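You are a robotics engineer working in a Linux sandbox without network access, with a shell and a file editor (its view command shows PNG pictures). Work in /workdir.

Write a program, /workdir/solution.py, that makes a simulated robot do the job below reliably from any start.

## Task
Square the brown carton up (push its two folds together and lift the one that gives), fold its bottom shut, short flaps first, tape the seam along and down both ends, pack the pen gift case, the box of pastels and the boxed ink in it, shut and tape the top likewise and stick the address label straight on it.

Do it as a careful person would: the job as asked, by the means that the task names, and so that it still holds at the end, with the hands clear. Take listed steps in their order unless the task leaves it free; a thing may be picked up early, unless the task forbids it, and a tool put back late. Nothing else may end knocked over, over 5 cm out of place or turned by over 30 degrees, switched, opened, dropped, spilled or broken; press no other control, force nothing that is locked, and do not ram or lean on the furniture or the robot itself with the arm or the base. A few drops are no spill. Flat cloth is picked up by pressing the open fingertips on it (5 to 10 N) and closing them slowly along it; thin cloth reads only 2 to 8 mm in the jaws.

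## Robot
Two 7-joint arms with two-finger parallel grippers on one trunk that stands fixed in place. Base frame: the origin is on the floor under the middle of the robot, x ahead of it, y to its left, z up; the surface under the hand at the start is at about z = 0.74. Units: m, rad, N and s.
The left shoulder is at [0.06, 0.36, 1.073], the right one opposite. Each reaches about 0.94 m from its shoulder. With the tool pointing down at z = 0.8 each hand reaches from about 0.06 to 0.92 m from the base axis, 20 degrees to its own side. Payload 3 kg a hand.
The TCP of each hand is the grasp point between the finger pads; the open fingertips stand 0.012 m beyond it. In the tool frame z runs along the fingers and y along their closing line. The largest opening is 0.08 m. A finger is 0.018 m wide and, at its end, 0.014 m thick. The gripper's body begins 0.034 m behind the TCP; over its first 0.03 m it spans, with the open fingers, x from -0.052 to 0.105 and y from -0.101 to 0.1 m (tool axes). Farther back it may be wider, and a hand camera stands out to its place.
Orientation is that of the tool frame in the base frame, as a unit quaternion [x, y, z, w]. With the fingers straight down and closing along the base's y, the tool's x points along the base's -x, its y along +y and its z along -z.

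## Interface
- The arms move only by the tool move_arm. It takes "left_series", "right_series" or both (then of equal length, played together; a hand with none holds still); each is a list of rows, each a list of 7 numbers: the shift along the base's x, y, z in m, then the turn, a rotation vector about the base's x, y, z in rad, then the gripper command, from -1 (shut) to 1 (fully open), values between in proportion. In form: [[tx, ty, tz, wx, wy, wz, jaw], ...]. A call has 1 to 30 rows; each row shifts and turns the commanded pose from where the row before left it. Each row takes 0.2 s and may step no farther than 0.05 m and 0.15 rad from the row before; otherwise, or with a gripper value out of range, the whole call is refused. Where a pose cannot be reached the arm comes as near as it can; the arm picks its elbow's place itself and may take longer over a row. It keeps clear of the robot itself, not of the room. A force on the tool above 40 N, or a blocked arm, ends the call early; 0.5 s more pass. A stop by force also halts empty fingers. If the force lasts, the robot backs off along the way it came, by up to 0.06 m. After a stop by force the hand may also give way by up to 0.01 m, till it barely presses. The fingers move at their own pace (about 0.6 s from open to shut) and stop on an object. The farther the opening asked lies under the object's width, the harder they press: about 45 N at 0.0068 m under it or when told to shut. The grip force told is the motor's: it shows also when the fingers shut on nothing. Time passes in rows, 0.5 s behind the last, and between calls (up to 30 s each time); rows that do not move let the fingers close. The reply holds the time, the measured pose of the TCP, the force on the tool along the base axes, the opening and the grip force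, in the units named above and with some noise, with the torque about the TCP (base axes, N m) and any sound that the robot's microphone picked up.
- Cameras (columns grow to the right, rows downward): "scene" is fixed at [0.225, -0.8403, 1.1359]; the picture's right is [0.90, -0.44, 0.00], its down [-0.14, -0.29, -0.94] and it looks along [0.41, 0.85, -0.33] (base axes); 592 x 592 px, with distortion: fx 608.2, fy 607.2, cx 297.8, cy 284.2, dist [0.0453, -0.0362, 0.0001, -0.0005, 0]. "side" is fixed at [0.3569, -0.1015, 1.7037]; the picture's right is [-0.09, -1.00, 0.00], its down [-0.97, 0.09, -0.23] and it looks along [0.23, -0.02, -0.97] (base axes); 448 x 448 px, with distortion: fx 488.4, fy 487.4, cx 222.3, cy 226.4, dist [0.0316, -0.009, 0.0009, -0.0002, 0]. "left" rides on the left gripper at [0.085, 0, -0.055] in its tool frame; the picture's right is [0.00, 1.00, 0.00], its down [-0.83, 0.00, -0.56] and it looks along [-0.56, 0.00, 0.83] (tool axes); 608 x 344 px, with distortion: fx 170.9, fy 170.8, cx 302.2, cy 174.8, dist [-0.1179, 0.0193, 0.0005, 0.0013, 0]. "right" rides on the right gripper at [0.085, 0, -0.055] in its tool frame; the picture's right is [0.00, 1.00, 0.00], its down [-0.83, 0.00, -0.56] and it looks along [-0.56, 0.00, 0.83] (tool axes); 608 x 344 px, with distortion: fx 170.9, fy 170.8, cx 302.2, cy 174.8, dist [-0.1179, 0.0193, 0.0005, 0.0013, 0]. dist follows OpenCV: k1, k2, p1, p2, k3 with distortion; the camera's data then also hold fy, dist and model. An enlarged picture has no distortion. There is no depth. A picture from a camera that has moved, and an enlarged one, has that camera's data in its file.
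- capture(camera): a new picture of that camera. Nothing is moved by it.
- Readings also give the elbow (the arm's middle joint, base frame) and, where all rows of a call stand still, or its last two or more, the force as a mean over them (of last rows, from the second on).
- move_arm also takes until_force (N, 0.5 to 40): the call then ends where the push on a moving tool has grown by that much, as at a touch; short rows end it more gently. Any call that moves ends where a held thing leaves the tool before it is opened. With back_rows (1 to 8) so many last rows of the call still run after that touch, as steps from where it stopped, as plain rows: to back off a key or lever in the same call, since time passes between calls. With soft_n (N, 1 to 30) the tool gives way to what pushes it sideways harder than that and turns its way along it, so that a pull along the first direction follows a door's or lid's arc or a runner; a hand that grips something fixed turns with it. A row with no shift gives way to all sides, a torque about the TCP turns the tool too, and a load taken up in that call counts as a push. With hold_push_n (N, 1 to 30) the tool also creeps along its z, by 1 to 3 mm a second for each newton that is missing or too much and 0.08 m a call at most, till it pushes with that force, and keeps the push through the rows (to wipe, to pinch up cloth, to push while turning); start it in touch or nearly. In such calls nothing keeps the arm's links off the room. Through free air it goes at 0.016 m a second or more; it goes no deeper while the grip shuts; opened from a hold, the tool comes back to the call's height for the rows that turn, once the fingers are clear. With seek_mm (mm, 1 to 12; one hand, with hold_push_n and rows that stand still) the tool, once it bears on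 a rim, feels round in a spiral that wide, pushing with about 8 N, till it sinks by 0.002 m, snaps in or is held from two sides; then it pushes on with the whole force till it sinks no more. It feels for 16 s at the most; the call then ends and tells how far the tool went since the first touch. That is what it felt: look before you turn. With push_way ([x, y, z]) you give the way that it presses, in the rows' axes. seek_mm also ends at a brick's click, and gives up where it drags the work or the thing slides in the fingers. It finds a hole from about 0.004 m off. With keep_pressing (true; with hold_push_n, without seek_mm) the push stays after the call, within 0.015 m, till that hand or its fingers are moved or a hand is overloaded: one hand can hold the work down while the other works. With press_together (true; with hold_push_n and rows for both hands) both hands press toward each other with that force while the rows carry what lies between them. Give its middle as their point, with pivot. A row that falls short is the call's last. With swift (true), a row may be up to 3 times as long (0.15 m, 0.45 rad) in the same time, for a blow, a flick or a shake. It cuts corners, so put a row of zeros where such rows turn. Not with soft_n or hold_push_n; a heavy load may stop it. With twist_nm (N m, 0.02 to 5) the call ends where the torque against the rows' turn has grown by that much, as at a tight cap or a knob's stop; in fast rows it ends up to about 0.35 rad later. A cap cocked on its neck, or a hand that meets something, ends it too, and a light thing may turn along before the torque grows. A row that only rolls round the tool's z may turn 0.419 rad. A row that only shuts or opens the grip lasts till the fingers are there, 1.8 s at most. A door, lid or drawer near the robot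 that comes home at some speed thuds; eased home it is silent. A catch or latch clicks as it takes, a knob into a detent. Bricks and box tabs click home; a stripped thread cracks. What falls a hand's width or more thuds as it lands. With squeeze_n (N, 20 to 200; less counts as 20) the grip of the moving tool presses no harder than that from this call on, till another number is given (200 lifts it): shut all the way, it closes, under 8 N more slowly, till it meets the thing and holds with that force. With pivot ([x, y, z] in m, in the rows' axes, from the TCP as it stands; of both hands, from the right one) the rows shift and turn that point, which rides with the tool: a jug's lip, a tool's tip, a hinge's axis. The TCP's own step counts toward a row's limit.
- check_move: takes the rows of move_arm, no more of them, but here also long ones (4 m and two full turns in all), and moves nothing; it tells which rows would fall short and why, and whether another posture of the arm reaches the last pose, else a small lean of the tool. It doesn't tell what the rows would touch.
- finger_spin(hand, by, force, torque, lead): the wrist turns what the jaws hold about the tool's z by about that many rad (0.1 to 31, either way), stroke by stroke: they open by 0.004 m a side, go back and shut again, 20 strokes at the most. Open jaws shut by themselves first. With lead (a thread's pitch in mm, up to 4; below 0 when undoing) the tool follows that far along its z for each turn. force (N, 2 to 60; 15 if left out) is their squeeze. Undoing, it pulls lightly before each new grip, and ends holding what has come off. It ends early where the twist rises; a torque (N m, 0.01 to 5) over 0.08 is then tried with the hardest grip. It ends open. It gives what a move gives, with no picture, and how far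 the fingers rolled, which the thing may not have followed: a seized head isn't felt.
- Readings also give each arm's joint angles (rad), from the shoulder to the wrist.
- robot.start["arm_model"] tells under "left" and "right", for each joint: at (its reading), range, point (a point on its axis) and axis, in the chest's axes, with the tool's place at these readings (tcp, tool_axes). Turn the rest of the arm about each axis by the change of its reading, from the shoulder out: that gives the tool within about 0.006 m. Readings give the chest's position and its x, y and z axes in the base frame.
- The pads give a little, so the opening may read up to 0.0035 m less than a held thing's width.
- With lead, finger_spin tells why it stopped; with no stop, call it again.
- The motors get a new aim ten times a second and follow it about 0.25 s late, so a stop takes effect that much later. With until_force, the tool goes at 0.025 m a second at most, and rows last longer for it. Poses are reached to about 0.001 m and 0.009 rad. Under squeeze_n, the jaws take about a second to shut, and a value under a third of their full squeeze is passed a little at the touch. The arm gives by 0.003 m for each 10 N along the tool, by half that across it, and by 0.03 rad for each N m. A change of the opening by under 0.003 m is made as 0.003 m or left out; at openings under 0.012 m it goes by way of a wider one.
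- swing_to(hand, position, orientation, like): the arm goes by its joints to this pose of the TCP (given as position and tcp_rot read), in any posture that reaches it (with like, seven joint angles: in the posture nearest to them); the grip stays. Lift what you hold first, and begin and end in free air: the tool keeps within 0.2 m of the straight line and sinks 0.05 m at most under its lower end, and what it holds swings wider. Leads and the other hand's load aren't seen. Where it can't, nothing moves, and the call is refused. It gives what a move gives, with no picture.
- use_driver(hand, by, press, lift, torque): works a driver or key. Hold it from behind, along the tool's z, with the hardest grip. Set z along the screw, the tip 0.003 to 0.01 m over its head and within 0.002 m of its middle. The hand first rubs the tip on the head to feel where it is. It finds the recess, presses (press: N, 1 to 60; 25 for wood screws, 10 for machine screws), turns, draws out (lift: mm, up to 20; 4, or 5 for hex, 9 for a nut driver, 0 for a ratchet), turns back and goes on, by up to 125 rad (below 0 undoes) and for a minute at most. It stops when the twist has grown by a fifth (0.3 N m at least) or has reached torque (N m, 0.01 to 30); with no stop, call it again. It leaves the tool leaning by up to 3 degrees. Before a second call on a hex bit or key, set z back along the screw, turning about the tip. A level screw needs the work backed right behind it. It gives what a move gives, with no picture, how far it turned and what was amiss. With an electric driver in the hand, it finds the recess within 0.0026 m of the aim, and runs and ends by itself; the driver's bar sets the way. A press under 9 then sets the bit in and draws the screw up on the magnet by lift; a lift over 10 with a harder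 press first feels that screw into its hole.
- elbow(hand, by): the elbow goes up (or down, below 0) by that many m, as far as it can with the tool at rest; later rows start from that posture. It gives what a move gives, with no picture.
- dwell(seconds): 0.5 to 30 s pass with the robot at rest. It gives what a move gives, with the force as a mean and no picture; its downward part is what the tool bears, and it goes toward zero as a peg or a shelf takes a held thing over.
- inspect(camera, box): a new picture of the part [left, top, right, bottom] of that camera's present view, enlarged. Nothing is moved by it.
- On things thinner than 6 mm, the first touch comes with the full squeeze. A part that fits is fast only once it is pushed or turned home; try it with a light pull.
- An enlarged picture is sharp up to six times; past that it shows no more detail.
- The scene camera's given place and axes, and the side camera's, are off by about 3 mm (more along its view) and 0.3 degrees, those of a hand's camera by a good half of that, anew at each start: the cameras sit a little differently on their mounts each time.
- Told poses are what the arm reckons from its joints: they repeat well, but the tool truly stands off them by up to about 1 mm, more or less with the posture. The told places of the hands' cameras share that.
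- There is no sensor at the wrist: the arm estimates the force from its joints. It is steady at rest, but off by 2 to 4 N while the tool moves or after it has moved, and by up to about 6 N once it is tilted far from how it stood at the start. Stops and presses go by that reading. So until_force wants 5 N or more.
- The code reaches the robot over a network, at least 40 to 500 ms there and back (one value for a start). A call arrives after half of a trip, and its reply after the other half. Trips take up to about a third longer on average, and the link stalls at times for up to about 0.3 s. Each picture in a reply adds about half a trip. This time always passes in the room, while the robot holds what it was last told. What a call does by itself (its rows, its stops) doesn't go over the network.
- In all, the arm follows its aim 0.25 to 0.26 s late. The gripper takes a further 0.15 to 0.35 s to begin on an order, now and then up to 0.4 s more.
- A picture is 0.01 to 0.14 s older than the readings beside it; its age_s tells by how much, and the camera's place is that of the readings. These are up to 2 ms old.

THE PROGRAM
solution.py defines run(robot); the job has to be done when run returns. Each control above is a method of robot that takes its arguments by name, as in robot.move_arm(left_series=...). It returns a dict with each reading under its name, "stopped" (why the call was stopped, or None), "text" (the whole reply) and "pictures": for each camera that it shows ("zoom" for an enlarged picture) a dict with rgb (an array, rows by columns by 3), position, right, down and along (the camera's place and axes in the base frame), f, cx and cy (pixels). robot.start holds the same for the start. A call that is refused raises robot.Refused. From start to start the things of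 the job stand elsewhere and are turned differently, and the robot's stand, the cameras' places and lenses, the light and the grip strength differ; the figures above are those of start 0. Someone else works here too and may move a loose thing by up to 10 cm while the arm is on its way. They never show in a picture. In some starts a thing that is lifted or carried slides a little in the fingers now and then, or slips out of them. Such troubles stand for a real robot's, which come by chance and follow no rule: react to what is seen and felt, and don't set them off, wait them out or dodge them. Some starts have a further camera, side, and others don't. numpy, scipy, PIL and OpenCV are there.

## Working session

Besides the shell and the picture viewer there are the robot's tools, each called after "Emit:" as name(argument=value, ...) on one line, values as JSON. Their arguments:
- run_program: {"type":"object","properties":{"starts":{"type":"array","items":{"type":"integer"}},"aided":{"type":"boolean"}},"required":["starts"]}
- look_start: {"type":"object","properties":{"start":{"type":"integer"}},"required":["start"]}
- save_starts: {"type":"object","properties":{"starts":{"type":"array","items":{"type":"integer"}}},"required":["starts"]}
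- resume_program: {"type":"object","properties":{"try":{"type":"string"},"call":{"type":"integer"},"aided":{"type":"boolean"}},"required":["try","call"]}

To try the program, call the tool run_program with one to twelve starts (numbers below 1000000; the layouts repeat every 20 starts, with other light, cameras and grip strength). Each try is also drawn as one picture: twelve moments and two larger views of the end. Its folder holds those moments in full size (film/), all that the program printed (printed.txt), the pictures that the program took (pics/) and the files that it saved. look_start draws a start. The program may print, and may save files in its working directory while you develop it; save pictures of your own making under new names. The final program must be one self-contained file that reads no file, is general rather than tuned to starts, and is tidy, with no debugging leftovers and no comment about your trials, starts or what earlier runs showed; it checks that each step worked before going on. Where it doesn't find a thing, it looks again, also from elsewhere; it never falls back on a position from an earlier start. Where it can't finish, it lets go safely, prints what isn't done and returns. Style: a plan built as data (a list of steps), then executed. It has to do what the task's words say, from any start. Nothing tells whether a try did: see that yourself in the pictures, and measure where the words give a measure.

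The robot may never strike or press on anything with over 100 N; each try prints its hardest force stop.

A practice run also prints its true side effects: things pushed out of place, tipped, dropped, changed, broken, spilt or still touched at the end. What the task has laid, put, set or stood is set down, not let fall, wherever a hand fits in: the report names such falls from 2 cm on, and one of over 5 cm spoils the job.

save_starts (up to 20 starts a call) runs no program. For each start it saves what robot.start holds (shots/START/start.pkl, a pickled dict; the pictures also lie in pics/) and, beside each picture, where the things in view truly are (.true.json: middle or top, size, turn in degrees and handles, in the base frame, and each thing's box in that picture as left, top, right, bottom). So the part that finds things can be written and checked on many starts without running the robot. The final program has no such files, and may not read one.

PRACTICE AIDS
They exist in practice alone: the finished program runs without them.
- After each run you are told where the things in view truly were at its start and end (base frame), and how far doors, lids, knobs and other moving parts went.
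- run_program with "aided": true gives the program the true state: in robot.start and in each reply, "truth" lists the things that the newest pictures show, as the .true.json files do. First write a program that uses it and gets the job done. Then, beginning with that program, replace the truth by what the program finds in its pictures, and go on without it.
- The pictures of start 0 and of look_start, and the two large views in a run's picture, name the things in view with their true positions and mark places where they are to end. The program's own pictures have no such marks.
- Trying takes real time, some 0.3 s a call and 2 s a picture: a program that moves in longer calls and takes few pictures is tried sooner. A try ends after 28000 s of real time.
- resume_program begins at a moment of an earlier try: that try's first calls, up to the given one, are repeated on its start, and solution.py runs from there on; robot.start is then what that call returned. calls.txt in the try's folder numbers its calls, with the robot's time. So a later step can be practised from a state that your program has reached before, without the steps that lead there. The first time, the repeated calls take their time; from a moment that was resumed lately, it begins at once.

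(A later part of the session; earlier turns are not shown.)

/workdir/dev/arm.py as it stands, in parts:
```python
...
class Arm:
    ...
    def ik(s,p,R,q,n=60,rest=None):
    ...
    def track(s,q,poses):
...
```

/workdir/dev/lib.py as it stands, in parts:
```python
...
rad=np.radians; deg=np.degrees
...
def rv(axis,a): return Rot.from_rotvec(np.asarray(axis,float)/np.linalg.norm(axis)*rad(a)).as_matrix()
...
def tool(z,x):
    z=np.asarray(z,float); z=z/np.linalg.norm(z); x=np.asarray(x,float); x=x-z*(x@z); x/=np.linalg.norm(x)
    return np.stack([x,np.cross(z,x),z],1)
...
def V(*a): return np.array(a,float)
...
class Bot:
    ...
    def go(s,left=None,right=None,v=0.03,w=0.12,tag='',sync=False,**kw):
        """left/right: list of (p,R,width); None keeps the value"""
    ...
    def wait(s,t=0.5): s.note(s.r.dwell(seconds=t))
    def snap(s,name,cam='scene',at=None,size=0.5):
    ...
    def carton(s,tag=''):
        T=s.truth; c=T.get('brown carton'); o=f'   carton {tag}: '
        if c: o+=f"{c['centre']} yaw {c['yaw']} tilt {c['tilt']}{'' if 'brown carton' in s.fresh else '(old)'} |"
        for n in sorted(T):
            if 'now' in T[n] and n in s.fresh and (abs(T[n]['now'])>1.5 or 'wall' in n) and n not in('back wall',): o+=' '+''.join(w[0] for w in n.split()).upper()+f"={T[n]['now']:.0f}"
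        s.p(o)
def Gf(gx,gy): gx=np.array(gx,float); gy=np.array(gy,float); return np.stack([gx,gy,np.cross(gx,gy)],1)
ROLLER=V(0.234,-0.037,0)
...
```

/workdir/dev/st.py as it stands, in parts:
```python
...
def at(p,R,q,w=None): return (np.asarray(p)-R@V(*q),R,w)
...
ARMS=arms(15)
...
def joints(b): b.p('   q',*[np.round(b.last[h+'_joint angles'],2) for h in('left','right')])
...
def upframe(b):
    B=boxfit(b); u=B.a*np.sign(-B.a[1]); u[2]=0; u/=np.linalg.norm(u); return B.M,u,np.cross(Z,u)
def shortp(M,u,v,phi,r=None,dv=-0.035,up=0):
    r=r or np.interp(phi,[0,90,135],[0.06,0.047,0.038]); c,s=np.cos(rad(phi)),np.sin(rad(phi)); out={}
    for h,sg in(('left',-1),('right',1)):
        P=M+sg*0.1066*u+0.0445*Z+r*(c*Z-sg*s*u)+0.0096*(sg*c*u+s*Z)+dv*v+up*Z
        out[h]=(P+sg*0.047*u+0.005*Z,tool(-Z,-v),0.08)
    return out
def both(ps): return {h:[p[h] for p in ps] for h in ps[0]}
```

Emit:
resume_program(try="031_start15", call=51, aided=true)

```text
start 15: the program ran to its end; ended at 171 s after 19 calls; force stops 0; side effects: none; picture: runs/032_start15/film.png
truly, at the start (base frame, m): brown carton middle [0.477, -0.254, 0.742], turned -92.0 degrees; pen gift case middle [0.391, 0.054, 0.753], turned -81.0 degrees; brown carton inside top [0.435, -0.253, 0.813], turned -92.0 degrees; box of pastels middle [0.493, 0.088, 0.752], turned -50.0 degrees; boxed ink middle [0.499, -0.033, 0.766], turned 167.0 degrees; address label middle [0.676, 0.021, 0.815], turned -76.0 degrees; brown carton back top flap middle [0.555, -0.398, 0.751], turned to 0.0 degrees (shut 90.0, open 0.0); brown carton right top flap middle [0.55, -0.432, 0.744], turned to -0.0 degrees (shut 90.0, open 0.0); brown carton back wall middle [0.471, -0.394, 0.751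], turned to 178.0 degrees (shut 90.0, open 0.0); brown carton right wall middle [0.47, -0.429, 0.744], turned to 2.0 degrees (shut 90.0, open 0.0); blue tape gun middle [0.609, -0.6, 0.769], turned 2.0 degrees; label feeder middle [0.702, 0.027, 0.777], turned -76.0 degrees; brown carton back bottom flap middle [0.388, -0.391, 0.751], turned to 0.0 degrees (shut 90.0, open 0.0); brown carton right bottom flap middle [0.39, -0.426, 0.744], turned to -0.0 degrees (shut 90.0, open 0.0); brown carton front top flap middle [0.561, -0.258, 0.742], turned to 0.0 degrees (shut 90.0, open 0.0); carton leaflet middle [0.791, -0.285, 0.873], turned -90.0 degrees
truly, at the end (base frame, m): brown carton middle [0.386, -0.321, 0.859], turned -89.0 degrees; pen gift case middle [0.391, 0.054, 0.753], turned -81.0 degrees; brown carton inside top [0.458, -0.32, 0.901], turned -89.0 degrees; box of pastels middle [0.493, 0.088, 0.752], turned -50.0 degrees; boxed ink middle [0.498, -0.029, 0.766], turned 168.0 degrees; address label middle [0.676, 0.021, 0.815], turned -76.0 degrees; brown carton right bottom flap middle [0.46, -0.394, 0.913], turned to 73.3 degrees (shut 90.0, open 0.0); brown carton left bottom flap middle [0.456, -0.249, 0.913], turned to 73.5 degrees (shut 90.0, open 0.0); brown carton right wall middle [0.46, -0.428, 0.859], turned to 89.0 degrees (shut 90.0, open 0.0); brown carton left wall middle [0.456, -0.214, 0.859], turned to 89.0 degrees (shut 90.0, open 0.0); brown carton front bottom flap middle [0.386, -0.321, 0.943], turned to 0.1 degrees (shut 90.0, open 0.0); brown carton back bottom flap middle [0.53, -0.321, 0.943], turned to 0.0 degrees (shut 90.0, open 0.0); brown carton right top flap middle [0.46, -0.428, 0.779], turned to -0.0 degrees (shut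 90.0, open 0.0); brown carton left top flap middle [0.456, -0.214, 0.779], turned to 0.0 degrees (shut 90.0, open 0.0); brown carton back wall middle [0.53, -0.321, 0.859], turned to 91.0 degrees (shut 90.0, open 0.0); brown carton front top flap middle [0.387, -0.321, 0.775], turned to 1.1 degrees (shut 90.0, open 0.0)
truly, parts that move: brown carton back top flap turns from 90 (shut) to 0 (open) degrees: 0 at the start, 0 to 0 on the way, -0 at the end; brown carton right top flap turns from 90 (shut) to 0 (open) degrees: -0 at the start, -0 to -0 on the way, -0 at the end; brown carton back wall turns from 90 (shut) to 0 (open) degrees: 178 at the start, 88.6 to 178 on the way, 91 at the end; brown carton right wall turns from 90 (shut) to 0 (open) degrees: 2 at the start, 2 to 91.4 on the way, 89 at the end; brown carton back bottom flap turns from 90 (shut) to 0 (open) degrees: 0 at the start, 0 to 0 on the way, 0 at the end; brown carton right bottom flap turns from 90 (shut) to 0 (open) degrees: -0 at the start, -0 to 134.6 on the way, 73.3 at the end; brown carton front top flap turns from 90 (shut) to 0 (open) degrees: 0 at the start, 0 to 1.6 on the way, 1.1 at the end; brown carton left wall turns from 90 (shut) to 0 (open) degrees: 91.4 at the start, 88.8 to 91.4 on the way, 89 at the end
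```

```bash
cd /workdir; dev/see 5 0.6
```

```text
/workdir/runs/032_start15
   box M[ 0.459 -0.32   0.859] a[ 0.01 -1.   -0.  ] b[1.   0.01 0.  ] th89.8 2e-06
swing left [ 0.94  0.24  0.01  1.83 -0.    1.08  0.96] 0.000 1.12
   got [ 0.89  0.24  0.06  1.83 -0.02  1.07  0.96] None
swing right [-0.18 -0.46 -0.17  2.6  -0.09  0.99 -0.3 ] 0.000 0.43
   got [-0.19 -0.45 -0.17  2.6  -0.09  1.   -0.3 ] None
[124]  |L 422,-143,1044 e-1,0,0 0d F1,2,-1 |R 425,-499,1044 e-1,0,0 0d F0,1,-1
[125] beside |L 422,-145,966 e-1,0,1 0d F1,2,-2 |R 425,-496,965 e-1,0,0 0d F-1,2,-1
[128] to50 |L 422,-200,950 e0,1,0 0d F1,7,0 |R 425,-441,951 e0,-1,1 0d F0,-4,1
   carton : [0.387, -0.32, 0.859] yaw -89.0 tilt 90 | LBF=52 LW=90 RBF=50 RW=90
[132] back |L 422,-157,968 e-1,1,0 0d F0,0,0 |R 425,-484,969 e-1,-1,0 0d F0,1,-1
   carton : [0.387, -0.321, 0.859] yaw -89.0 tilt 90 | LBF=25 LW=89 RBF=24 RW=89
[136] to90 |L 422,-214,920 e-1,0,2 0d F-1,4,2 |R 426,-428,919 e1,-1,1 0d F0,-4,1
   carton : [0.387, -0.321, 0.859] yaw -89.0 tilt 90 | LBF=86 LW=89 RBF=87 RW=89
[140] back |L 422,-157,968 e-1,0,0 0d F0,1,-1 |R 426,-485,968 e0,-1,0 0d F-1,1,-2
   carton : [0.386, -0.321, 0.859] yaw -89.0 tilt 90 | LBF=45 LW=89 RBF=46 RW=89
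[145] to115 |L 421,-211,901 e-2,-2,2 0d F0,-1,1 |R 425,-431,900 e0,1,0 1d F-2,4,2
   carton : [0.386, -0.321, 0.859] yaw -89.0 tilt 90 | FTF=2 LBF=113 LW=89 RBF=115 RW=89
[149] back |L 421,-162,968 e-1,0,0 0d F-1,0,-1 |R 426,-480,968 e0,-1,0 0d F0,1,-2
   carton : [0.386, -0.321, 0.859] yaw -89.0 tilt 90 | LBF=60 LW=89 RBF=61 RW=89
[155] to135 |L 421,-202,890 e-2,-2,1 0d F1,-4,-1 |R 425,-440,889 e0,1,0 0d F-2,4,3
   carton : [0.386, -0.322, 0.859] yaw -89.0 tilt 90 | LBF=135 LW=89 RBF=135 RW=89
[160] back |L 421,-162,968 e-1,0,0 0d F-1,0,-2 |R 426,-479,969 e1,0,0 0d F0,1,-2
   carton : [0.386, -0.321, 0.859] yaw -89.0 tilt 90 | LBF=74 LW=89 RBF=73 RW=89
   carton : [0.386, -0.321, 0.859] yaw -89.0 tilt 90 | LBF=74 LW=89 RBF=73 RW=89
```

```bash
cd /workdir; tail -1 runs/032_start15/calls.txt; cat >> dev/st.py <<'EOF'
def longp(M,u,v,phi,up=0,lam=25,du=0.055,r=0.055):
    c,s=np.cos(rad(phi)),np.sin(rad(phi)); out={}
    tau=np.interp(phi,[40,65],[18,0]); w=np.interp(phi,[35,60,90],[0.08,0.052,0.036])
    for h,sg in(('left',-1),('right',1)):
        P=M+sg*du*u+sg*(0.0716-r*s+0.0016*c)*v+(0.048+r*c+0.0016*s+up)*Z
        R=rv(u,-sg*tau)@rv(v,sg*lam)@tool(-Z,sg*u); y=np.sign(R[:,1]@v)*sg
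        out[h]=at(P,R,(0,y*w/2,0.0115),w)
    return out
EOF
cat > solution.py <<'EOF'
import sys; sys.path.insert(0,'/workdir/dev')
from st import *
@guard
def run(b):
    M,u,v=upframe(b); P=lambda *a,**k:longp(M,u,v,*a,**k)
    b.go(**shortp(M,u,v,0,up=0.06))
    b.go(**P(-12,up=0.06,du=0.11),tag='over'); b.go(**P(-12,up=0.04)); b.go(**P(-12),v=0.01,tag='beside'); joints(b)
    for a0,a1 in((0,15),(20,35),(40,60),(65,90)):
        b.go(**both([P(a) for a in np.arange(a0,a1+1,5)]),v=0.005,w=0.05,tag=f'to{a1}'); b.snap(f'to{a1}',at=M+0.08*Z,size=0.4); b.carton()
EOF
```

```text
70 170.8 s inspect
```

Emit:
resume_program(try="032_start15", call=70, aided=true)

```text
start 15: the program ran to its end; ended at 187 s after 11 calls; force stops 1, the hardest at 44 N; side effects: parcel back bottom is still touched; parcel front bottom is still touched; picture: runs/033_start15/film.png
truly, at the start (base frame, m): brown carton middle [0.477, -0.254, 0.742], turned -92.0 degrees; pen gift case middle [0.391, 0.054, 0.753], turned -81.0 degrees; brown carton inside top [0.435, -0.253, 0.813], turned -92.0 degrees; box of pastels middle [0.493, 0.088, 0.752], turned -50.0 degrees; boxed ink middle [0.499, -0.033, 0.766], turned 167.0 degrees; address label middle [0.676, 0.021, 0.815], turned -76.0 degrees; brown carton back top flap middle [0.555, -0.398, 0.751], turned to 0.0 degrees (shut 90.0, open 0.0); brown carton right top flap middle [0.55, -0.432, 0.744], turned to -0.0 degrees (shut 90.0, open 0.0); brown carton back wall middle [0.471, -0.394, 0.751], turned to 178.0 degrees (shut 90.0, open 0.0); brown carton right wall middle [0.47, -0.429, 0.744], turned to 2.0 degrees (shut 90.0, open 0.0); blue tape gun middle [0.609, -0.6, 0.769], turned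 2.0 degrees; label feeder middle [0.702, 0.027, 0.777], turned -76.0 degrees; brown carton back bottom flap middle [0.388, -0.391, 0.751], turned to 0.0 degrees (shut 90.0, open 0.0); brown carton right bottom flap middle [0.39, -0.426, 0.744], turned to -0.0 degrees (shut 90.0, open 0.0); brown carton front top flap middle [0.561, -0.258, 0.742], turned to 0.0 degrees (shut 90.0, open 0.0); carton leaflet middle [0.791, -0.285, 0.873], turned -90.0 degrees
truly, at the end (base frame, m): brown carton middle [0.389, -0.306, 0.859], turned -107.0 degrees; pen gift case middle [0.391, 0.054, 0.753], turned -81.0 degrees; brown carton inside top [0.457, -0.327, 0.901], turned -107.0 degrees; box of pastels middle [0.493, 0.088, 0.752], turned -50.0 degrees; boxed ink middle [0.498, -0.029, 0.766], turned 168.0 degrees; address label middle [0.676, 0.021, 0.815], turned -76.0 degrees; brown carton back bottom flap middle [0.521, -0.345, 0.943], turned to 9.1 degrees (shut 90.0, open 0.0); brown carton front bottom flap middle [0.394, -0.307, 0.942], turned to 8.9 degrees (shut 90.0, open 0.0); brown carton left bottom flap middle [0.479, -0.257, 0.913], turned to 74.2 degrees (shut 90.0, open 0.0); brown carton right bottom flap middle [0.436, -0.396, 0.913], turned to 74.0 degrees (shut 90.0, open 0.0); brown carton left wall middle [0.489, -0.224, 0.859], turned to 90.4 degrees (shut 90.0, open 0.0); brown carton right wall middle [0.426, -0.429, 0.859], turned to 90.4 degrees (shut 90.0, open 0.0); brown carton back wall middle [0.526, -0.347, 0.86], turned to 89.6 degrees (shut 90.0, open 0.0); brown carton left top flap middle [0.49, -0.224, 0.779], turned to 0.0 degrees (shut 90.0, open 0.0); brown carton right top flap middle [0.426, -0.429, 0.779], turned to -0.0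 degrees (shut 90.0, open 0.0); brown carton front top flap middle [0.389, -0.306, 0.775], turned to 0.6 degrees (shut 90.0, open 0.0)
truly, parts that move: brown carton back top flap turns from 90 (shut) to 0 (open) degrees: 0 at the start, 0 to 0.8 on the way, 0.8 at the end; brown carton right top flap turns from 90 (shut) to 0 (open) degrees: -0 at the start, -0 to -0 on the way, -0 at the end; brown carton back wall turns from 90 (shut) to 0 (open) degrees: 178 at the start, 88.9 to 178 on the way, 89.6 at the end; brown carton right wall turns from 90 (shut) to 0 (open) degrees: 2 at the start, 2 to 91.1 on the way, 90.4 at the end; brown carton back bottom flap turns from 90 (shut) to 0 (open) degrees: 0 at the start, 0 to 11 on the way, 9.1 at the end; brown carton right bottom flap turns from 90 (shut) to 0 (open) degrees: -0 at the start, -0 to 134.6 on the way, 74 at the end; brown carton front top flap turns from 90 (shut) to 0 (open) degrees: 0 at the start, 0 to 1.6 on the way, 0.6 at the end; brown carton left bottom flap turns from 90 (shut) to 0 (open) degrees: 0 at the start, 0 to 135.4 on the way, 74.2 at the end
```

```bash
cd /workdir; dev/see 4 0.7
```

```text
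/workdir/runs/033_start15
   box M[ 0.458 -0.321  0.859] a[ 0.02 -1.   -0.  ] b[ 1.    0.02 -0.  ] th89.0 2e-06
[173]  |L 420,-158,1028 e0,0,0 0d F0,1,-2 |R 426,-485,1028 e0,0,-1 0d F-2,1,-2
[177] over |L 407,-206,1042 e1,1,-1 0d F0,-1,-1 |R 510,-436,1042 e0,-1,0 0d F-1,1,-2
[178]  |L 407,-262,1022 e0,0,-1 0d F0,1,-1 |R 509,-380,1022 e0,0,-1 0d F-1,1,-2
[180] beside |L 407,-261,982 e0,1,-1 0d F-1,2,0 |R 509,-380,983 e0,0,0 0d F-1,2,-2
   q [ 0.94  0.41  0.12  1.94 -0.3   0.27 -0.32] [ 0.19  0.04 -0.38  2.24  0.39  1.28 -1.91]
[182] to15 |L 431,-260,982 e-2,1,0 0d F-5,3,0 |R 484,-382,983 e1,-2,0 1d F3,-2,-2
   carton : [0.386, -0.315, 0.859] yaw -98.0 tilt 90 | BBF=6 FBF=6 LBF=74 LW=91 RBF=73 RW=91
[184] to35 |L 442,-260,981 e-9,2,6 2d F-23,15,12 |R 473,-388,981 e7,-7,6 3d F19,-12,5
   carton : [0.387, -0.309, 0.859] yaw -103.0 tilt 90 | BBF=11 FBF=11 LBF=74 LW=90 RBF=74 RW=90
[187] to60 |L 440,-259,979 e0,0,0 0d F-5,4,1 |R 476,-392,980 e0,0,0 0d F4,-4,-2 STOP row 3 (left hand): F passed its limit at 44 N (t
ABORT
```

View /workdir/tmp/v.png

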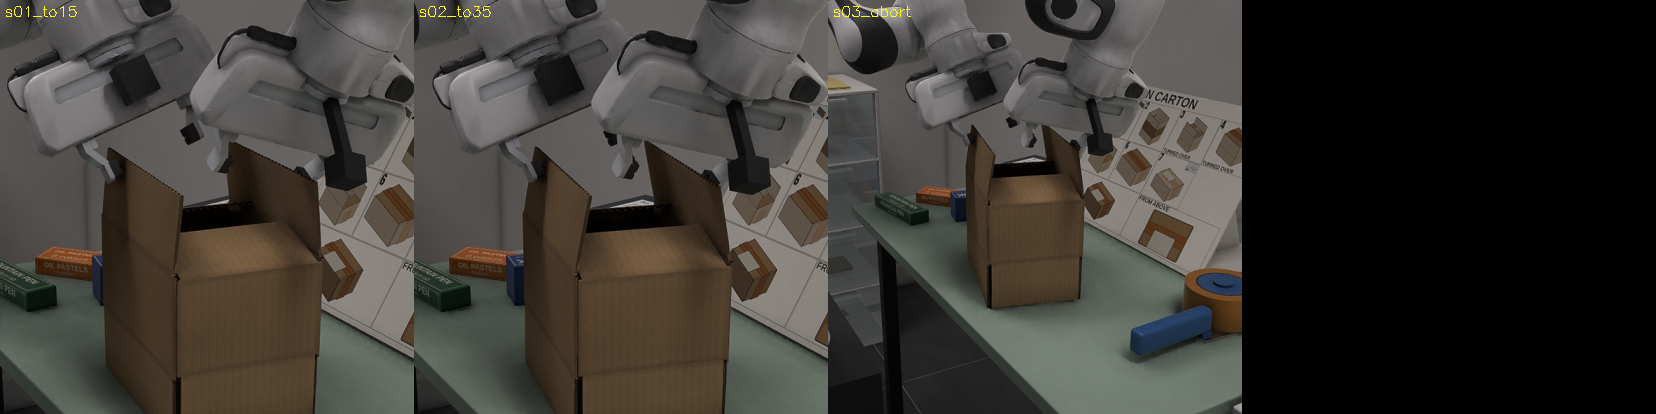

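```bash
cd /workdir; cat > solution.py <<'EOF'
import sys; sys.path.insert(0,'/workdir/dev')
from st import *
@guard
def run(b):
    M,u,v=upframe(b); P=lambda *a,**k:shortp(M,u,v,*a,**k)
    def push(a0,a1,tag='',**k): b.go(**both([P(a) for a in np.linspace(a0,a1,int(abs(a1-a0)/9)+2)]),v=0.01,tag=tag+f' to{a1}',**k); b.carton()
    push(0,135); b.wait(15); push(135,50,'held')
    for i in range(3): b.go(**both([P(a) for a in(70,90,110,125,135,125,110,90,70,50)]),v=0.01)
    b.carton()
    push(50,135)
    b.go(**both([P(a) for a in(140,145,150,155,160)]),v=0.002,until_force=10,tag='more'); b.carton(); b.snap('max',at=M+0.08*Z,size=0.4); b.carton()
    push(135,40)
EOF
```

```text
(no output)
```

Emit:
resume_program(try="032_start15", call=70, aided=true)

```text
start 15: the program ran to its end; ended at 219 s after 11 calls; force stops 0; side effects: none; picture: runs/034_start15/film.png
truly, at the start (base frame, m): brown carton middle [0.477, -0.254, 0.742], turned -92.0 degrees; pen gift case middle [0.391, 0.054, 0.753], turned -81.0 degrees; brown carton inside top [0.435, -0.253, 0.813], turned -92.0 degrees; box of pastels middle [0.493, 0.088, 0.752], turned -50.0 degrees; boxed ink middle [0.499, -0.033, 0.766], turned 167.0 degrees; address label middle [0.676, 0.021, 0.815], turned -76.0 degrees; brown carton back top flap middle [0.555, -0.398, 0.751], turned to 0.0 degrees (shut 90.0, open 0.0); brown carton right top flap middle [0.55, -0.432, 0.744], turned to -0.0 degrees (shut 90.0, open 0.0); brown carton back wall middle [0.471, -0.394, 0.751], turned to 178.0 degrees (shut 90.0, open 0.0); brown carton right wall middle [0.47, -0.429, 0.744], turned to 2.0 degrees (shut 90.0, open 0.0); blue tape gun middle [0.609, -0.6, 0.769],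 turned 2.0 degrees; label feeder middle [0.702, 0.027, 0.777], turned -76.0 degrees; brown carton back bottom flap middle [0.388, -0.391, 0.751], turned to 0.0 degrees (shut 90.0, open 0.0); brown carton right bottom flap middle [0.39, -0.426, 0.744], turned to -0.0 degrees (shut 90.0, open 0.0); brown carton front top flap middle [0.561, -0.258, 0.742], turned to 0.0 degrees (shut 90.0, open 0.0); carton leaflet middle [0.791, -0.285, 0.873], turned -90.0 degrees
truly, at the end (base frame, m): brown carton middle [0.386, -0.322, 0.859], turned -89.0 degrees; pen gift case middle [0.391, 0.054, 0.753], turned -81.0 degrees; brown carton inside top [0.458, -0.321, 0.901], turned -89.0 degrees; box of pastels middle [0.493, 0.088, 0.752], turned -50.0 degrees; boxed ink middle [0.498, -0.029, 0.766], turned 168.0 degrees; address label middle [0.676, 0.021, 0.815], turned -76.0 degrees; brown carton left bottom flap middle [0.457, -0.25, 0.902], turned to 91.6 degrees (shut 90.0, open 0.0); brown carton right bottom flap middle [0.46, -0.392, 0.902], turned to 92.2 degrees (shut 90.0, open 0.0); brown carton right wall middle [0.46, -0.428, 0.859], turned to 89.6 degrees (shut 90.0, open 0.0); brown carton left wall middle [0.457, -0.214, 0.859], turned to 89.6 degrees (shut 90.0, open 0.0); brown carton front bottom flap middle [0.386, -0.322, 0.943], turned to 0.1 degrees (shut 90.0, open 0.0); brown carton back bottom flap middle [0.53, -0.32, 0.943], turned to 0.0 degrees (shut 90.0, open 0.0); brown carton right top flap middle [0.46, -0.428, 0.779], turned to -0.0 degrees (shut 90.0, open 0.0); brown carton left top flap middle [0.457, -0.214, 0.779], turned to 0.0 degrees (shut 90.0, open 0.0); brown carton back wall middle [0.53, -0.32, 0.859], turned to 90.4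 degrees (shut 90.0, open 0.0); brown carton front top flap middle [0.387, -0.322, 0.775], turned to 0.7 degrees (shut 90.0, open 0.0)
truly, parts that move: brown carton back top flap turns from 90 (shut) to 0 (open) degrees: 0 at the start, 0 to 0 on the way, 0 at the end; brown carton right top flap turns from 90 (shut) to 0 (open) degrees: -0 at the start, -0 to -0 on the way, -0 at the end; brown carton back wall turns from 90 (shut) to 0 (open) degrees: 178 at the start, 90.4 to 178 on the way, 90.4 at the end; brown carton right wall turns from 90 (shut) to 0 (open) degrees: 2 at the start, 2 to 89.6 on the way, 89.6 at the end; brown carton back bottom flap turns from 90 (shut) to 0 (open) degrees: 0 at the start, 0 to 0 on the way, 0 at the end; brown carton right bottom flap turns from 90 (shut) to 0 (open) degrees: -0 at the start, -0 to 160.7 on the way, 92.2 at the end; brown carton front top flap turns from 90 (shut) to 0 (open) degrees: 0 at the start, 0 to 1.1 on the way, 0.7 at the end; brown carton left bottom flap turns from 90 (shut) to 0 (open) degrees: 73.5 at the start, 73.5 to 159.7 on the way, 91.6 at the end
```

```bash
cd /workdir; dev/see 4 0.7
```

```text
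/workdir/runs/034_start15
   box M[ 0.458 -0.321  0.859] a[ 0.02 -1.   -0.  ] b[ 1.    0.02 -0.  ] th89.0 2e-06
[176]  to135 |L 420,-202,889 e0,-1,1 0d F2,-3,0 |R 425,-441,888 e0,0,0 0d F-2,4,2
   carton : [0.386, -0.321, 0.859] yaw -89.0 tilt 90 | LBF=135 LW=89 RBF=137 RW=89
[195] held to50 |L 421,-202,950 e0,1,0 0d F0,0,-2 |R 425,-442,950 e0,-1,0 0d F-1,1,-1
   carton : [0.387, -0.322, 0.859] yaw -89.0 tilt 90 | LBF=82 LW=89 RBF=83 RW=89
[199]  |L 421,-202,949 e0,0,0 0d F0,1,-3 |R 424,-441,950 e-1,0,0 0d F-1,2,-2
[204]  |L 420,-202,949 e0,1,0 0d F0,1,-2 |R 425,-441,950 e0,0,0 0d F0,1,-1
[208]  |L 421,-202,949 e0,0,-1 0d F-1,1,-1 |R 425,-442,950 e0,-1,0 0d F-1,1,-2
   carton : [0.387, -0.322, 0.859] yaw -89.0 tilt 90 | LBF=82 LW=90 RBF=83 RW=90
[211]  to135 |L 421,-202,888 e0,0,0 0d F0,-1,0 |R 425,-442,888 e-1,0,0 0d F0,4,1
   carton : [0.387, -0.322, 0.859] yaw -89.0 tilt 90 | LBF=137 LW=90 RBF=137 RW=90
[214] more |L 421,-190,877 e1,0,1 0d F-2,-1,2 |R 426,-454,877 e0,0,1 0d F-1,2,1
   carton : [0.387, -0.322, 0.859] yaw -89.0 tilt 90 | LBF=160 LW=90 RBF=161 RW=90
   carton : [0.387, -0.322, 0.859] yaw -89.0 tilt 90 | LBF=160 LW=90 RBF=161 RW=90
[218]  to40 |L 421,-195,957 e0,1,1 0d F-1,3,-2 |R 425,-448,956 e0,-1,0 0d F-1,0,-1
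   carton : [0.386, -0.322, 0.859] yaw -89.0 tilt 90 | LBF=92 LW=90 RBF=92 RW=90
```

```bash
cd /workdir; tail -1 runs/034_start15/calls.txt; cp runs/033_start15/solution.py .
```

```text
81 218.5 s move_arm
```

Emit:
resume_program(try="034_start15", call=81, aided=true)

```text
start 15: the program ran to its end; ended at 239 s after 13 calls; force stops 1, the hardest at 45 N; side effects: parcel back bottom is still touched; parcel front bottom is still touched; picture: runs/035_start15/film.png
truly, at the start (base frame, m): brown carton middle [0.477, -0.254, 0.742], turned -92.0 degrees; pen gift case middle [0.391, 0.054, 0.753], turned -81.0 degrees; brown carton inside top [0.435, -0.253, 0.813], turned -92.0 degrees; box of pastels middle [0.493, 0.088, 0.752], turned -50.0 degrees; boxed ink middle [0.499, -0.033, 0.766], turned 167.0 degrees; address label middle [0.676, 0.021, 0.815], turned -76.0 degrees; brown carton back top flap middle [0.555, -0.398, 0.751], turned to 0.0 degrees (shut 90.0, open 0.0); brown carton right top flap middle [0.55, -0.432, 0.744], turned to -0.0 degrees (shut 90.0, open 0.0); brown carton back wall middle [0.471, -0.394, 0.751], turned to 178.0 degrees (shut 90.0, open 0.0); brown carton right wall middle [0.47, -0.429, 0.744], turned to 2.0 degrees (shut 90.0, open 0.0); blue tape gun middle [0.609, -0.6, 0.769], turned 2.0 degrees; label feeder middle [0.702, 0.027, 0.777], turned -76.0 degrees; brown carton back bottom flap middle [0.388, -0.391, 0.751], turned to 0.0 degrees (shut 90.0, open 0.0); brown carton right bottom flap middle [0.39, -0.426, 0.744], turned to -0.0 degrees (shut 90.0, open 0.0); brown carton front top flap middle [0.561, -0.258, 0.742], turned to 0.0 degrees (shut 90.0, open 0.0);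 carton leaflet middle [0.791, -0.285, 0.873], turned -90.0 degrees
truly, at the end (base frame, m): brown carton middle [0.403, -0.294, 0.859], turned -118.0 degrees; pen gift case middle [0.391, 0.054, 0.753], turned -81.0 degrees; brown carton inside top [0.466, -0.328, 0.901], turned -118.0 degrees; box of pastels middle [0.493, 0.088, 0.752], turned -50.0 degrees; boxed ink middle [0.498, -0.029, 0.766], turned 168.0 degrees; address label middle [0.676, 0.021, 0.815], turned -76.0 degrees; brown carton right bottom flap middle [0.432, -0.387, 0.902], turned to 92.1 degrees (shut 90.0, open 0.0); brown carton front bottom flap middle [0.426, -0.306, 0.932], turned to 46.4 degrees (shut 90.0, open 0.0); brown carton left bottom flap middle [0.503, -0.263, 0.902], turned to 91.5 degrees (shut 90.0, open 0.0); brown carton back bottom flap middle [0.506, -0.341, 0.926], turned to 58.3 degrees (shut 90.0, open 0.0); brown carton right wall middle [0.417, -0.419, 0.859], turned to 92.6 degrees (shut 90.0, open 0.0); brown carton left wall middle [0.518, -0.231, 0.859], turned to 92.6 degrees (shut 90.0, open 0.0); brown carton back wall middle [0.532, -0.356, 0.859], turned to 87.4 degrees (shut 90.0, open 0.0); brown carton right top flap middle [0.417, -0.419, 0.779], turned to -0.0 degrees (shut 90.0, open 0.0); brown carton left top flap middle [0.518, -0.231, 0.779], turned to 0.0 degrees (shut 90.0, open 0.0); brown carton front top flap middle [0.402, -0.293, 0.775], turned to -0.9 degrees (shut 90.0, open 0.0)
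truly, parts that move: brown carton back top flap turns from 90 (shut) to 0 (open) degrees: 0 at the start, 0 to 0 on the way, 0 at the end; brown carton right top flap turns from 90 (shut) to 0 (open) degrees: -0 at the start, -0 to -0 on the way, -0 at the end; brown carton back wall turns from 90 (shut) to 0 (open) degrees: 178 at the start, 87.4 to 178 on the way, 87.4 at the end; brown carton right wall turns from 90 (shut) to 0 (open) degrees: 2 at the start, 2 to 92.6 on the way, 92.6 at the end; brown carton back bottom flap turns from 90 (shut) to 0 (open) degrees: 0 at the start, 0 to 58.3 on the way, 58.3 at the end; brown carton right bottom flap turns from 90 (shut) to 0 (open) degrees: -0 at the start, -0 to 160.7 on the way, 92.1 at the end; brown carton front top flap turns from 90 (shut) to 0 (open) degrees: 0 at the start, -2.4 to 1.1 on the way, -0.9 at the end; brown carton left bottom flap turns from 90 (shut) to 0 (open) degrees: 73.5 at the start, 73.5 to 159.7 on the way, 91.5 at the end
```

```bash
cd /workdir; dev/see 4 0.7;  tail -1 runs/035_start15/calls.txt
```

```text
/workdir/runs/035_start15
   box M[ 0.458 -0.321  0.859] a[ 0.02 -1.    0.  ] b[1.   0.02 0.  ] th89.7 3e-06
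[221]  |L 420,-158,1028 e0,0,0 0d F1,-1,-2 |R 426,-484,1029 e0,0,0 0d F0,1,0
[225] over |L 407,-206,1042 e0,1,-1 0d F0,1,-2 |R 510,-434,1042 e1,1,0 0d F-1,1,-1
[226]  |L 408,-262,1022 e0,-1,-1 0d F1,1,-3 |R 509,-379,1022 e0,1,-1 0d F-1,0,-2
[228] beside |L 408,-262,982 e0,0,-1 0d F-1,0,-1 |R 509,-380,982 e0,1,-1 0d F0,3,-2
   q [ 0.93  0.42  0.12  1.93 -0.31  0.27 -0.32] [ 0.19  0.04 -0.38  2.24  0.4   1.28 -1.9 ]
[230] to15 |L 432,-261,982 e-2,1,-1 0d F-2,4,-1 |R 484,-381,984 e1,-1,1 0d F3,0,0
   carton : [0.386, -0.316, 0.859] yaw -97.0 tilt 90 | BBF=7 FBF=8 LBF=92 LW=93 RBF=92 RW=93
[232] to35 |L 449,-262,978 e-2,0,3 1d F-5,3,6 |R 468,-381,979 e3,-1,3 1d F6,0,6
   carton : [0.389, -0.312, 0.859] yaw -100.0 tilt 90 | BBF=24 FBF=22 LBF=92 LW=93 RBF=92 RW=93
[236] to60 |L 457,-262,952 e-1,0,4 0d F-2,1,7 |R 460,-382,952 e2,-1,4 1d F3,-1,7
   carton : [0.394, -0.294, 0.859] yaw -114.0 tilt 90 | BBF=42 FBF=38 LBF=92 LW=93 RBF=92 RW=93
[239] to90 |L 461,-263,942 e0,0,0 0d F0,4,5 |R 463,-384,940 e0,0,0 0d F0,0,6 STOP row 7 (right hand): F passed its limit at 45 N (
ABORT
94 239.0 s inspect
```

View /workdir/tmp/v.png

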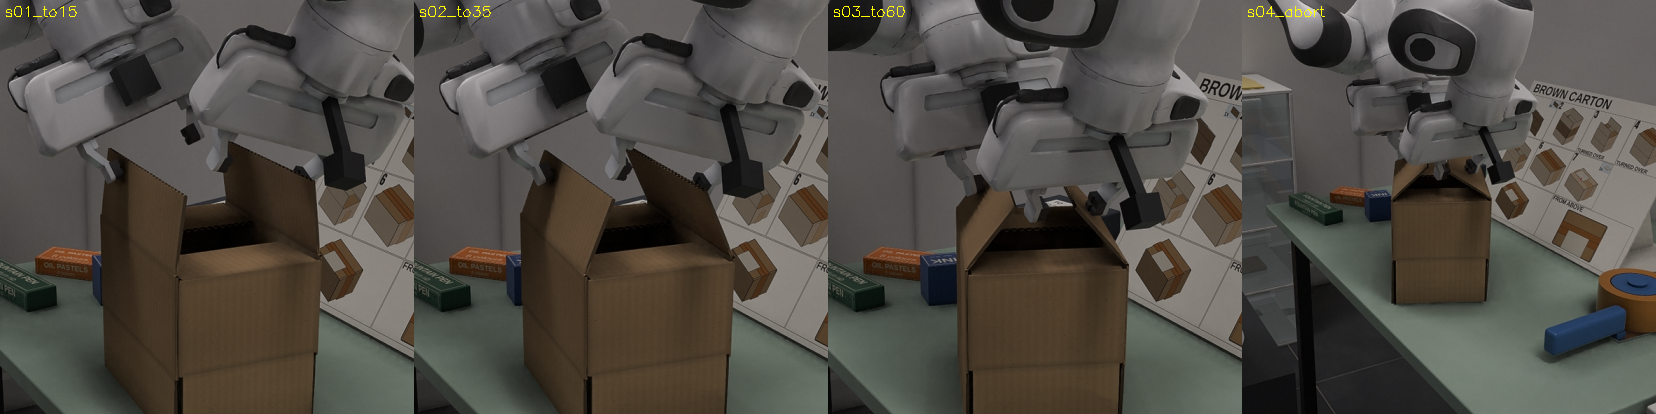

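```bash
cd /workdir; cat >> dev/st.py <<'EOF'
def longq(M,u,v,phi,up=0,du=0.04,lam=(20,25)):
    c,s=np.cos(rad(phi)),np.sin(rad(phi)); out={}; r=np.interp(phi,[0,90],[0.056,0.044])
    for h,sg,l in(('left',-1,lam[0]),('right',1,lam[1])):
        P=M+sg*du*u+sg*(0.0716-r*s+0.0076*c)*v+(0.048+r*c+0.0076*s+up)*Z
        out[h]=at(P,rv(u,-sg*l)@tool(-Z,sg*v),(-0.003,0,0.0055),0.08)
    return out
def holdp(M,u,v,phi,U=-0.06,up=0,lam=8,r=0.052):
    c,s=np.cos(rad(phi)),np.sin(rad(phi)); w=2*(0.0716-r*s+0.0016*c)
    return at(M+U*u+(0.048+r*c+0.0016*s+up)*Z,rv(v,-lam)@tool(-Z,-u),(0,0,0.012),min(w,0.08))
EOF
cat > solution.py <<'EOF'
import sys; sys.path.insert(0,'/workdir/dev')
from st import *
@guard
def run(b):
    M,u,v=upframe(b); P=lambda *a,**k:longq(M,u,v,*a,**k)
    b.go(**shortp(M,u,v,0,up=0.06))
    top=P(-15,up=0.06,du=0.15); p,R,w=top['right']
    b.go(left=top['left'],right=[(p,rv(Z,-90)@R,w),top['right']],tag='over'); joints(b)
    b.go(**P(-15,up=0.04)); b.go(**P(-15),v=0.01,tag='beside'); joints(b)
    for a0,a1 in((-5,30),(35,60),(65,90)):
        b.go(**both([P(a) for a in np.arange(a0,a1+1,5)]),v=0.006,w=0.05,tag=f'to{a1}'); b.carton()
    b.snap('shut',at=M+0.08*Z,size=0.5); joints(b); b.wait(8)
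    b.go(**both([P(a) for a in np.arange(80,29,-10)]+[P(20,up=0.06),P(0,up=0.08,du=0.15)]),v=0.015,tag='off'); b.carton()
    M,u,v=upframe(b); H=lambda *a,**k:holdp(M,u,v,*a,**k)
    b.go(left=[H(40,up=0.05),H(40,up=0.01)],tag='above')
    b.go(left=[H(a) for a in np.arange(45,91,5)],v=0.004,tag='hold'); b.snap('hold',at=M+0.08*Z,size=0.5); b.carton()
    b.go(left=H(90,up=-0.002),tag='more'); b.carton()
    b.go(left=H(90,up=-0.005),tag='more'); b.carton()
EOF
```

```text
(no output)
```

Emit:
resume_program(try="034_start15", call=81, aided=true)

```text
start 15: the program ran to its end; ended at 263 s after 16 calls; force stops 0; side effects: parcel back bottom is still touched; parcel front bottom is still touched; picture: runs/036_start15/film.png
truly, at the start (base frame, m): brown carton middle [0.477, -0.254, 0.742], turned -92.0 degrees; pen gift case middle [0.391, 0.054, 0.753], turned -81.0 degrees; brown carton inside top [0.435, -0.253, 0.813], turned -92.0 degrees; box of pastels middle [0.493, 0.088, 0.752], turned -50.0 degrees; boxed ink middle [0.499, -0.033, 0.766], turned 167.0 degrees; address label middle [0.676, 0.021, 0.815], turned -76.0 degrees; brown carton back top flap middle [0.555, -0.398, 0.751], turned to 0.0 degrees (shut 90.0, open 0.0); brown carton right top flap middle [0.55, -0.432, 0.744], turned to -0.0 degrees (shut 90.0, open 0.0); brown carton back wall middle [0.471, -0.394, 0.751], turned to 178.0 degrees (shut 90.0, open 0.0); brown carton right wall middle [0.47, -0.429, 0.744], turned to 2.0 degrees (shut 90.0, open 0.0); blue tape gun middle [0.609, -0.6, 0.769], turned 2.0 degrees; label feeder middle [0.702, 0.027, 0.777], turned -76.0 degrees; brown carton back bottom flap middle [0.388, -0.391, 0.751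], turned to 0.0 degrees (shut 90.0, open 0.0); brown carton right bottom flap middle [0.39, -0.426, 0.744], turned to -0.0 degrees (shut 90.0, open 0.0); brown carton front top flap middle [0.561, -0.258, 0.742], turned to 0.0 degrees (shut 90.0, open 0.0); carton leaflet middle [0.791, -0.285, 0.873], turned -90.0 degrees
truly, at the end (base frame, m): brown carton middle [0.387, -0.32, 0.859], turned -89.0 degrees; pen gift case middle [0.391, 0.054, 0.753], turned -81.0 degrees; brown carton inside top [0.458, -0.319, 0.901], turned -89.0 degrees; box of pastels middle [0.493, 0.088, 0.752], turned -50.0 degrees; boxed ink middle [0.498, -0.029, 0.766], turned 168.0 degrees; address label middle [0.676, 0.021, 0.815], turned -76.0 degrees; brown carton left bottom flap middle [0.457, -0.249, 0.902], turned to 91.5 degrees (shut 90.0, open 0.0); brown carton front bottom flap middle [0.422, -0.319, 0.907], turned to 90.4 degrees (shut 90.0, open 0.0); brown carton back bottom flap middle [0.495, -0.321, 0.907], turned to 90.4 degrees (shut 90.0, open 0.0); brown carton left wall middle [0.458, -0.213, 0.859], turned to 88.9 degrees (shut 90.0, open 0.0); brown carton back wall middle [0.53, -0.321, 0.859], turned to 91.1 degrees (shut 90.0, open 0.0); brown carton right bottom flap middle [0.46, -0.392, 0.902], turned to 92.1 degrees (shut 90.0, open 0.0); brown carton left top flap middle [0.458, -0.213, 0.779], turned to 0.0 degrees (shut 90.0, open 0.0); brown carton back top flap middle [0.53, -0.321, 0.775], turned to 1.5 degrees (shut 90.0, open 0.0); brown carton front top flap middle [0.387, -0.32, 0.775], turned to 0.5 degrees (shut 90.0, open 0.0); brown carton right wall middle [0.46, -0.427, 0.859], turned to 88.9 degrees (shut 90.0, open 0.0)
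truly, parts that move: brown carton back top flap turns from 90 (shut) to 0 (open) degrees: 0 at the start, 0 to 2.5 on the way, 1.5 at the end; brown carton right top flap turns from 90 (shut) to 0 (open) degrees: -0 at the start, -0 to -0 on the way, -0 at the end; brown carton back wall turns from 90 (shut) to 0 (open) degrees: 178 at the start, 90.3 to 178 on the way, 91.1 at the end; brown carton right wall turns from 90 (shut) to 0 (open) degrees: 2 at the start, 2 to 89.7 on the way, 88.9 at the end; brown carton back bottom flap turns from 90 (shut) to 0 (open) degrees: 0 at the start, 0 to 90.5 on the way, 90.4 at the end; brown carton right bottom flap turns from 90 (shut) to 0 (open) degrees: -0 at the start, -0 to 92.2 on the way, 92.1 at the end; brown carton front top flap turns from 90 (shut) to 0 (open) degrees: 0 at the start, -0.6 to 0.7 on the way, 0.5 at the end; brown carton left bottom flap turns from 90 (shut) to 0 (open) degrees: 91.6 at the start, 91.5 to 91.7 on the way, 91.5 at the end
```

```bash
cd /workdir; dev/see 4 0.7;  tail -1 $(ls -d runs/* | tail -1)/calls.txt
```

```text
/workdir/runs/036_start15
   box M[ 0.458 -0.321  0.859] a[ 0.02 -1.    0.  ] b[1.   0.02 0.  ] th89.7 3e-06
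[220]  |L 420,-158,1027 e-1,0,-1 0d F2,-1,-3 |R 426,-485,1029 e0,0,1 0d F0,0,-1
[227] over |L 357,-172,1023 e0,0,0 0d F0,1,-3 |R 559,-469,1023 e0,1,0 0d F-1,2,-1
   q [ 1.1   0.17  0.02  2.03 -0.43  0.84  1.42] [ 0.16  0.21 -0.37  1.9  -0.02  1.47 -3.36]
[229]  |L 359,-283,1003 e-1,0,-1 0d F1,3,-1 |R 557,-358,1002 e0,1,0 0d F-1,2,-2
[230] beside |L 359,-283,962 e-1,0,-1 0d F-1,1,-1 |R 557,-359,964 e0,1,1 0d F0,1,-1
   q [ 1.19  0.54  0.    1.63 -0.43  0.89  1.47] [ 0.31  0.24 -0.32  2.01  0.06  1.34 -3.2 ]
[233] to30 |L 397,-283,962 e-4,-2,2 0d F-7,2,2 |R 518,-360,962 e2,0,3 1d F4,2,4
   carton : [0.386, -0.321, 0.859] yaw -90.0 tilt 90 | BBF=30 FBF=29 LBF=92 LW=90 RBF=92 RW=90
[235] to60 |L 417,-283,944 e-2,-1,3 0d F-4,0,5 |R 499,-360,945 e1,1,3 0d F3,0,4
   carton : [0.387, -0.321, 0.859] yaw -90.0 tilt 90 | BBF=58 BTF=2 FBF=58 LBF=92 LW=90 RBF=92 RW=90
[237] to90 |L 426,-283,923 e0,-1,5 0d F0,0,7 |R 493,-360,923 e1,1,5 0d F-2,-1,11
   carton : [0.388, -0.321, 0.859] yaw -90.0 tilt 90 | BBF=90 BTF=2 FBF=90 LBF=92 LW=90 RBF=92 RW=90
   q [ 1.12  0.68 -0.01  1.51 -0.42  0.84  1.39] [ 0.31  0.13 -0.31  2.28  0.03  1.17 -3.18]
[252] off |L 372,-172,1047 e0,0,-1 0d F0,1,-1 |R 545,-469,1048 e0,1,1 0d F-1,0,-1
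   carton : [0.387, -0.32, 0.859] yaw -90.0 tilt 90 | BBF=53 FBF=53 LBF=92 LW=89 RBF=92 RW=89
   box M[ 0.459 -0.32   0.859] a[ 0.01 -1.    0.  ] b[ 1.    0.01 -0.  ] th89.0 2e-06
[256] above |L 459,-259,969 e0,-1,-1 0d F0,2,-2
[260] hold |L 459,-260,924 e0,-1,4 0d F0,-1,8
   carton : [0.387, -0.32, 0.859] yaw -89.0 tilt 90 | BBF=87 FBF=88 LBF=92 LW=89 RBF=92 RW=89
[262] more |L 459,-260,923 e1,-1,4 0d F0,1,8
   carton : [0.387, -0.32, 0.859] yaw -89.0 tilt 90 | BBF=90 FBF=90 LBF=92 LW=89 RBF=92 RW=89
[263] more |L 459,-260,922 e0,-1,6 0d F1,2,12
   carton : [0.387, -0.32, 0.859] yaw -89.0 tilt 90 | BBF=90 FBF=90 LBF=92 LW=89 RBF=92 RW=89
97 263.1 s move_arm
```

View /workdir/tmp/v.png

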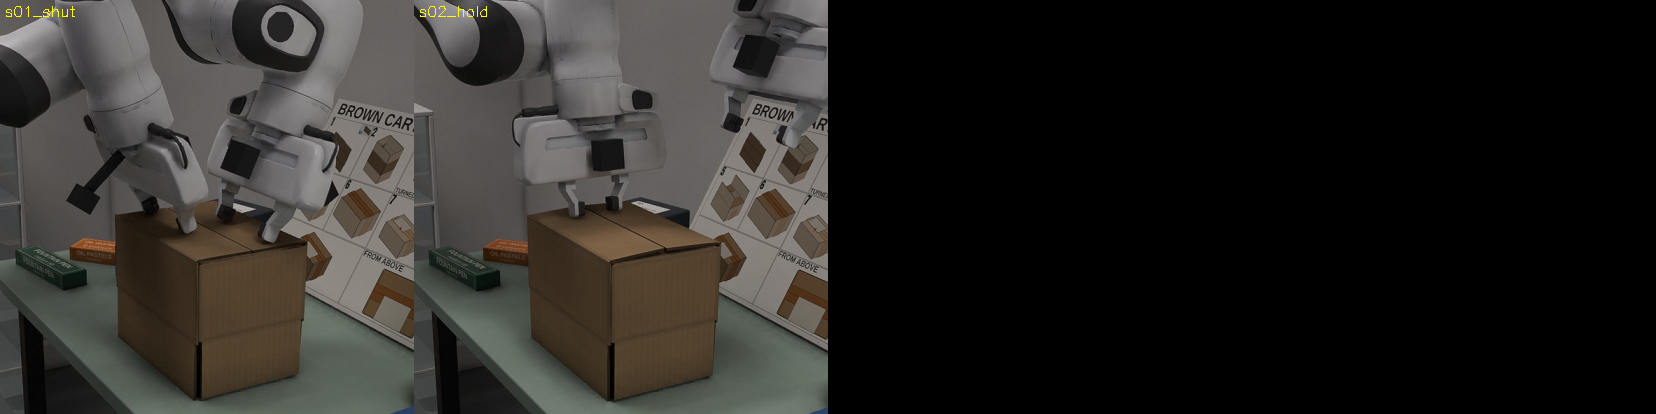

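```bash
cd /workdir; cat >> dev/st.py <<'EOF'
def ingun(al,cam=1,gx=0.055,gz=0.003):
    """tool pose in the gun's frame; cam +1: camera toward the roll"""
    s,c=np.sin(rad(al)),np.cos(rad(al)); return V(gx,0,gz),tool(V(s,0,-c),cam*V(c,0,s))
def gunpose(r,T,psi,G):
    s,c=np.sin(rad(psi)),np.cos(rad(psi)); Rg=Gf(-(s*T+c*Z),-(c*T-s*Z)); return r+Rg@(G[0]-ROLLER),Rg@G[1]
def tapeway(C,T,top):
    P=lambda a,z:V(C[0],C[1],top)+a*T+z*Z
    return [(P(-0.12,-0.055),-50),(P(-0.12,0),-45),(P(-0.108,0.012),-25),(P(0,0.012),-20),(P(0.108,0.012),10),(P(0.12,0),40),(P(0.12,-0.055),55),(P(0.12,-0.055),30)]
EOF
cat > tmp/ik2.py <<'EOF'
import sys; sys.path.insert(0,'/workdir/dev')
from st import *
a=ARMS['right']; rng=np.random.default_rng(0)
seeds=[V(q1,0.2,q3,2.2,q5,1.3,q7) for q1,q3 in((-0.8,0),(0.3,-0.9),(-1.3,0.8)) for q5 in(-2,-1,1,2) for q7 in(-2.3,0.5)]
for Tb in (90,110,70):
  T=V(np.cos(rad(Tb)),np.sin(rad(Tb)),0)
  for xc in(0.46,0.54):
    for al in(0,30):
        best=None
        for cam in(1,-1):
            G=ingun(al,cam); W=[gunpose(r,T,p,G) for r,p in tapeway((xc,-0.32),T,0.91)]
            for s in seeds[::2] if cam==1 else seeds[1::2]:
                q,e,m=a.ik(*W[0],s)
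                if e>0.002: continue
                o=a.track(q,W[1:]); sc=min(min(x[2] for x in o),m)-50*max(x[1] for x in o)
                if best is None or sc>best[0]: best=(sc,cam,q,o[2][0],o[-2][0])
        print(Tb,xc,al,'%.2f'%best[0],best[1],*[x.round(1) for x in best[2:]],flush=True)
EOF
time python3 tmp/ik2.py
```

```text
90 0.46 0 -1.25 -1 [-1.2  0.1  0.4  2.8  2.2  1.4  1. ] [ 0.  -0.7 -0.3  3.   2.9  0.7  0.4] [-0.7 -1.7  1.9  2.4  2.7 -0.1  1.5]
90 0.46 30 -1.16 -1 [-0.8  0.1 -0.   2.6  1.7  1.2  1.4] [ 0.2 -0.7 -0.3  2.8  2.2  0.1  1.1] [-1.1 -1.1  2.   2.   2.6 -0.6  1.1]
90 0.54 0 -1.93 -1 [-1.2  0.3  0.5  2.6  2.4  1.2  1. ] [-0.1 -0.4 -0.   2.8  2.9  0.9  0.5] [-0.9 -1.7  1.8  2.2  2.9  0.   1.2]
90 0.54 30 -0.40 -1 [-0.8  0.2  0.   2.4  1.8  1.1  1.5] [-0.1 -0.4 -0.   2.6  2.2  0.3  1.2] [-1.3 -1.1  2.   1.9  2.6 -0.6  1. ]
110 0.46 0 -4.90 1 [-0.4  0.3 -0.3  2.5  2.1  1.5 -1.9] [-0.1 -0.5 -0.3  2.9  2.3  1.  -2.4] [-0.1 -1.7  2.1  2.7  2.9  0.2 -1.7]
110 0.46 30 0.16 -1 [-0.3  0.3 -0.4  2.3  1.5  1.4  1.6] [-0.4 -0.5  0.1  2.8  1.6  0.7  1.5] [-0.5 -1.2  1.9  2.5  2.4 -0.3  1.4]
110 0.54 0 -7.16 1 [-0.5  0.4 -0.2  2.3  2.2  1.4 -1.8] [-0.3 -0.2  0.   2.7  2.4  1.  -2.3] [-0.5 -1.7  1.9  2.7  2.9  0.4 -2.1]
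110 0.54 30 0.38 -1 [-0.3  0.5 -0.3  2.   1.6  1.3  1.6] [-0.3 -0.3  0.   2.5  1.7  0.7  1.4] [-0.7 -1.3  1.9  2.4  2.4 -0.1  1.4]Traceback (most recent call last):
  File "/workdir/tmp/ik2.py", line 17, in <module>
    print(Tb,xc,al,'%.2f'%best[0],best[1],*[x.round(1) for x in best[2:]],flush=True)
                          ~~~~^^^
TypeError: 'NoneType' object is not subscriptable

real	0m13.128s
user	0m13.030s
sys	0m0.103s
```

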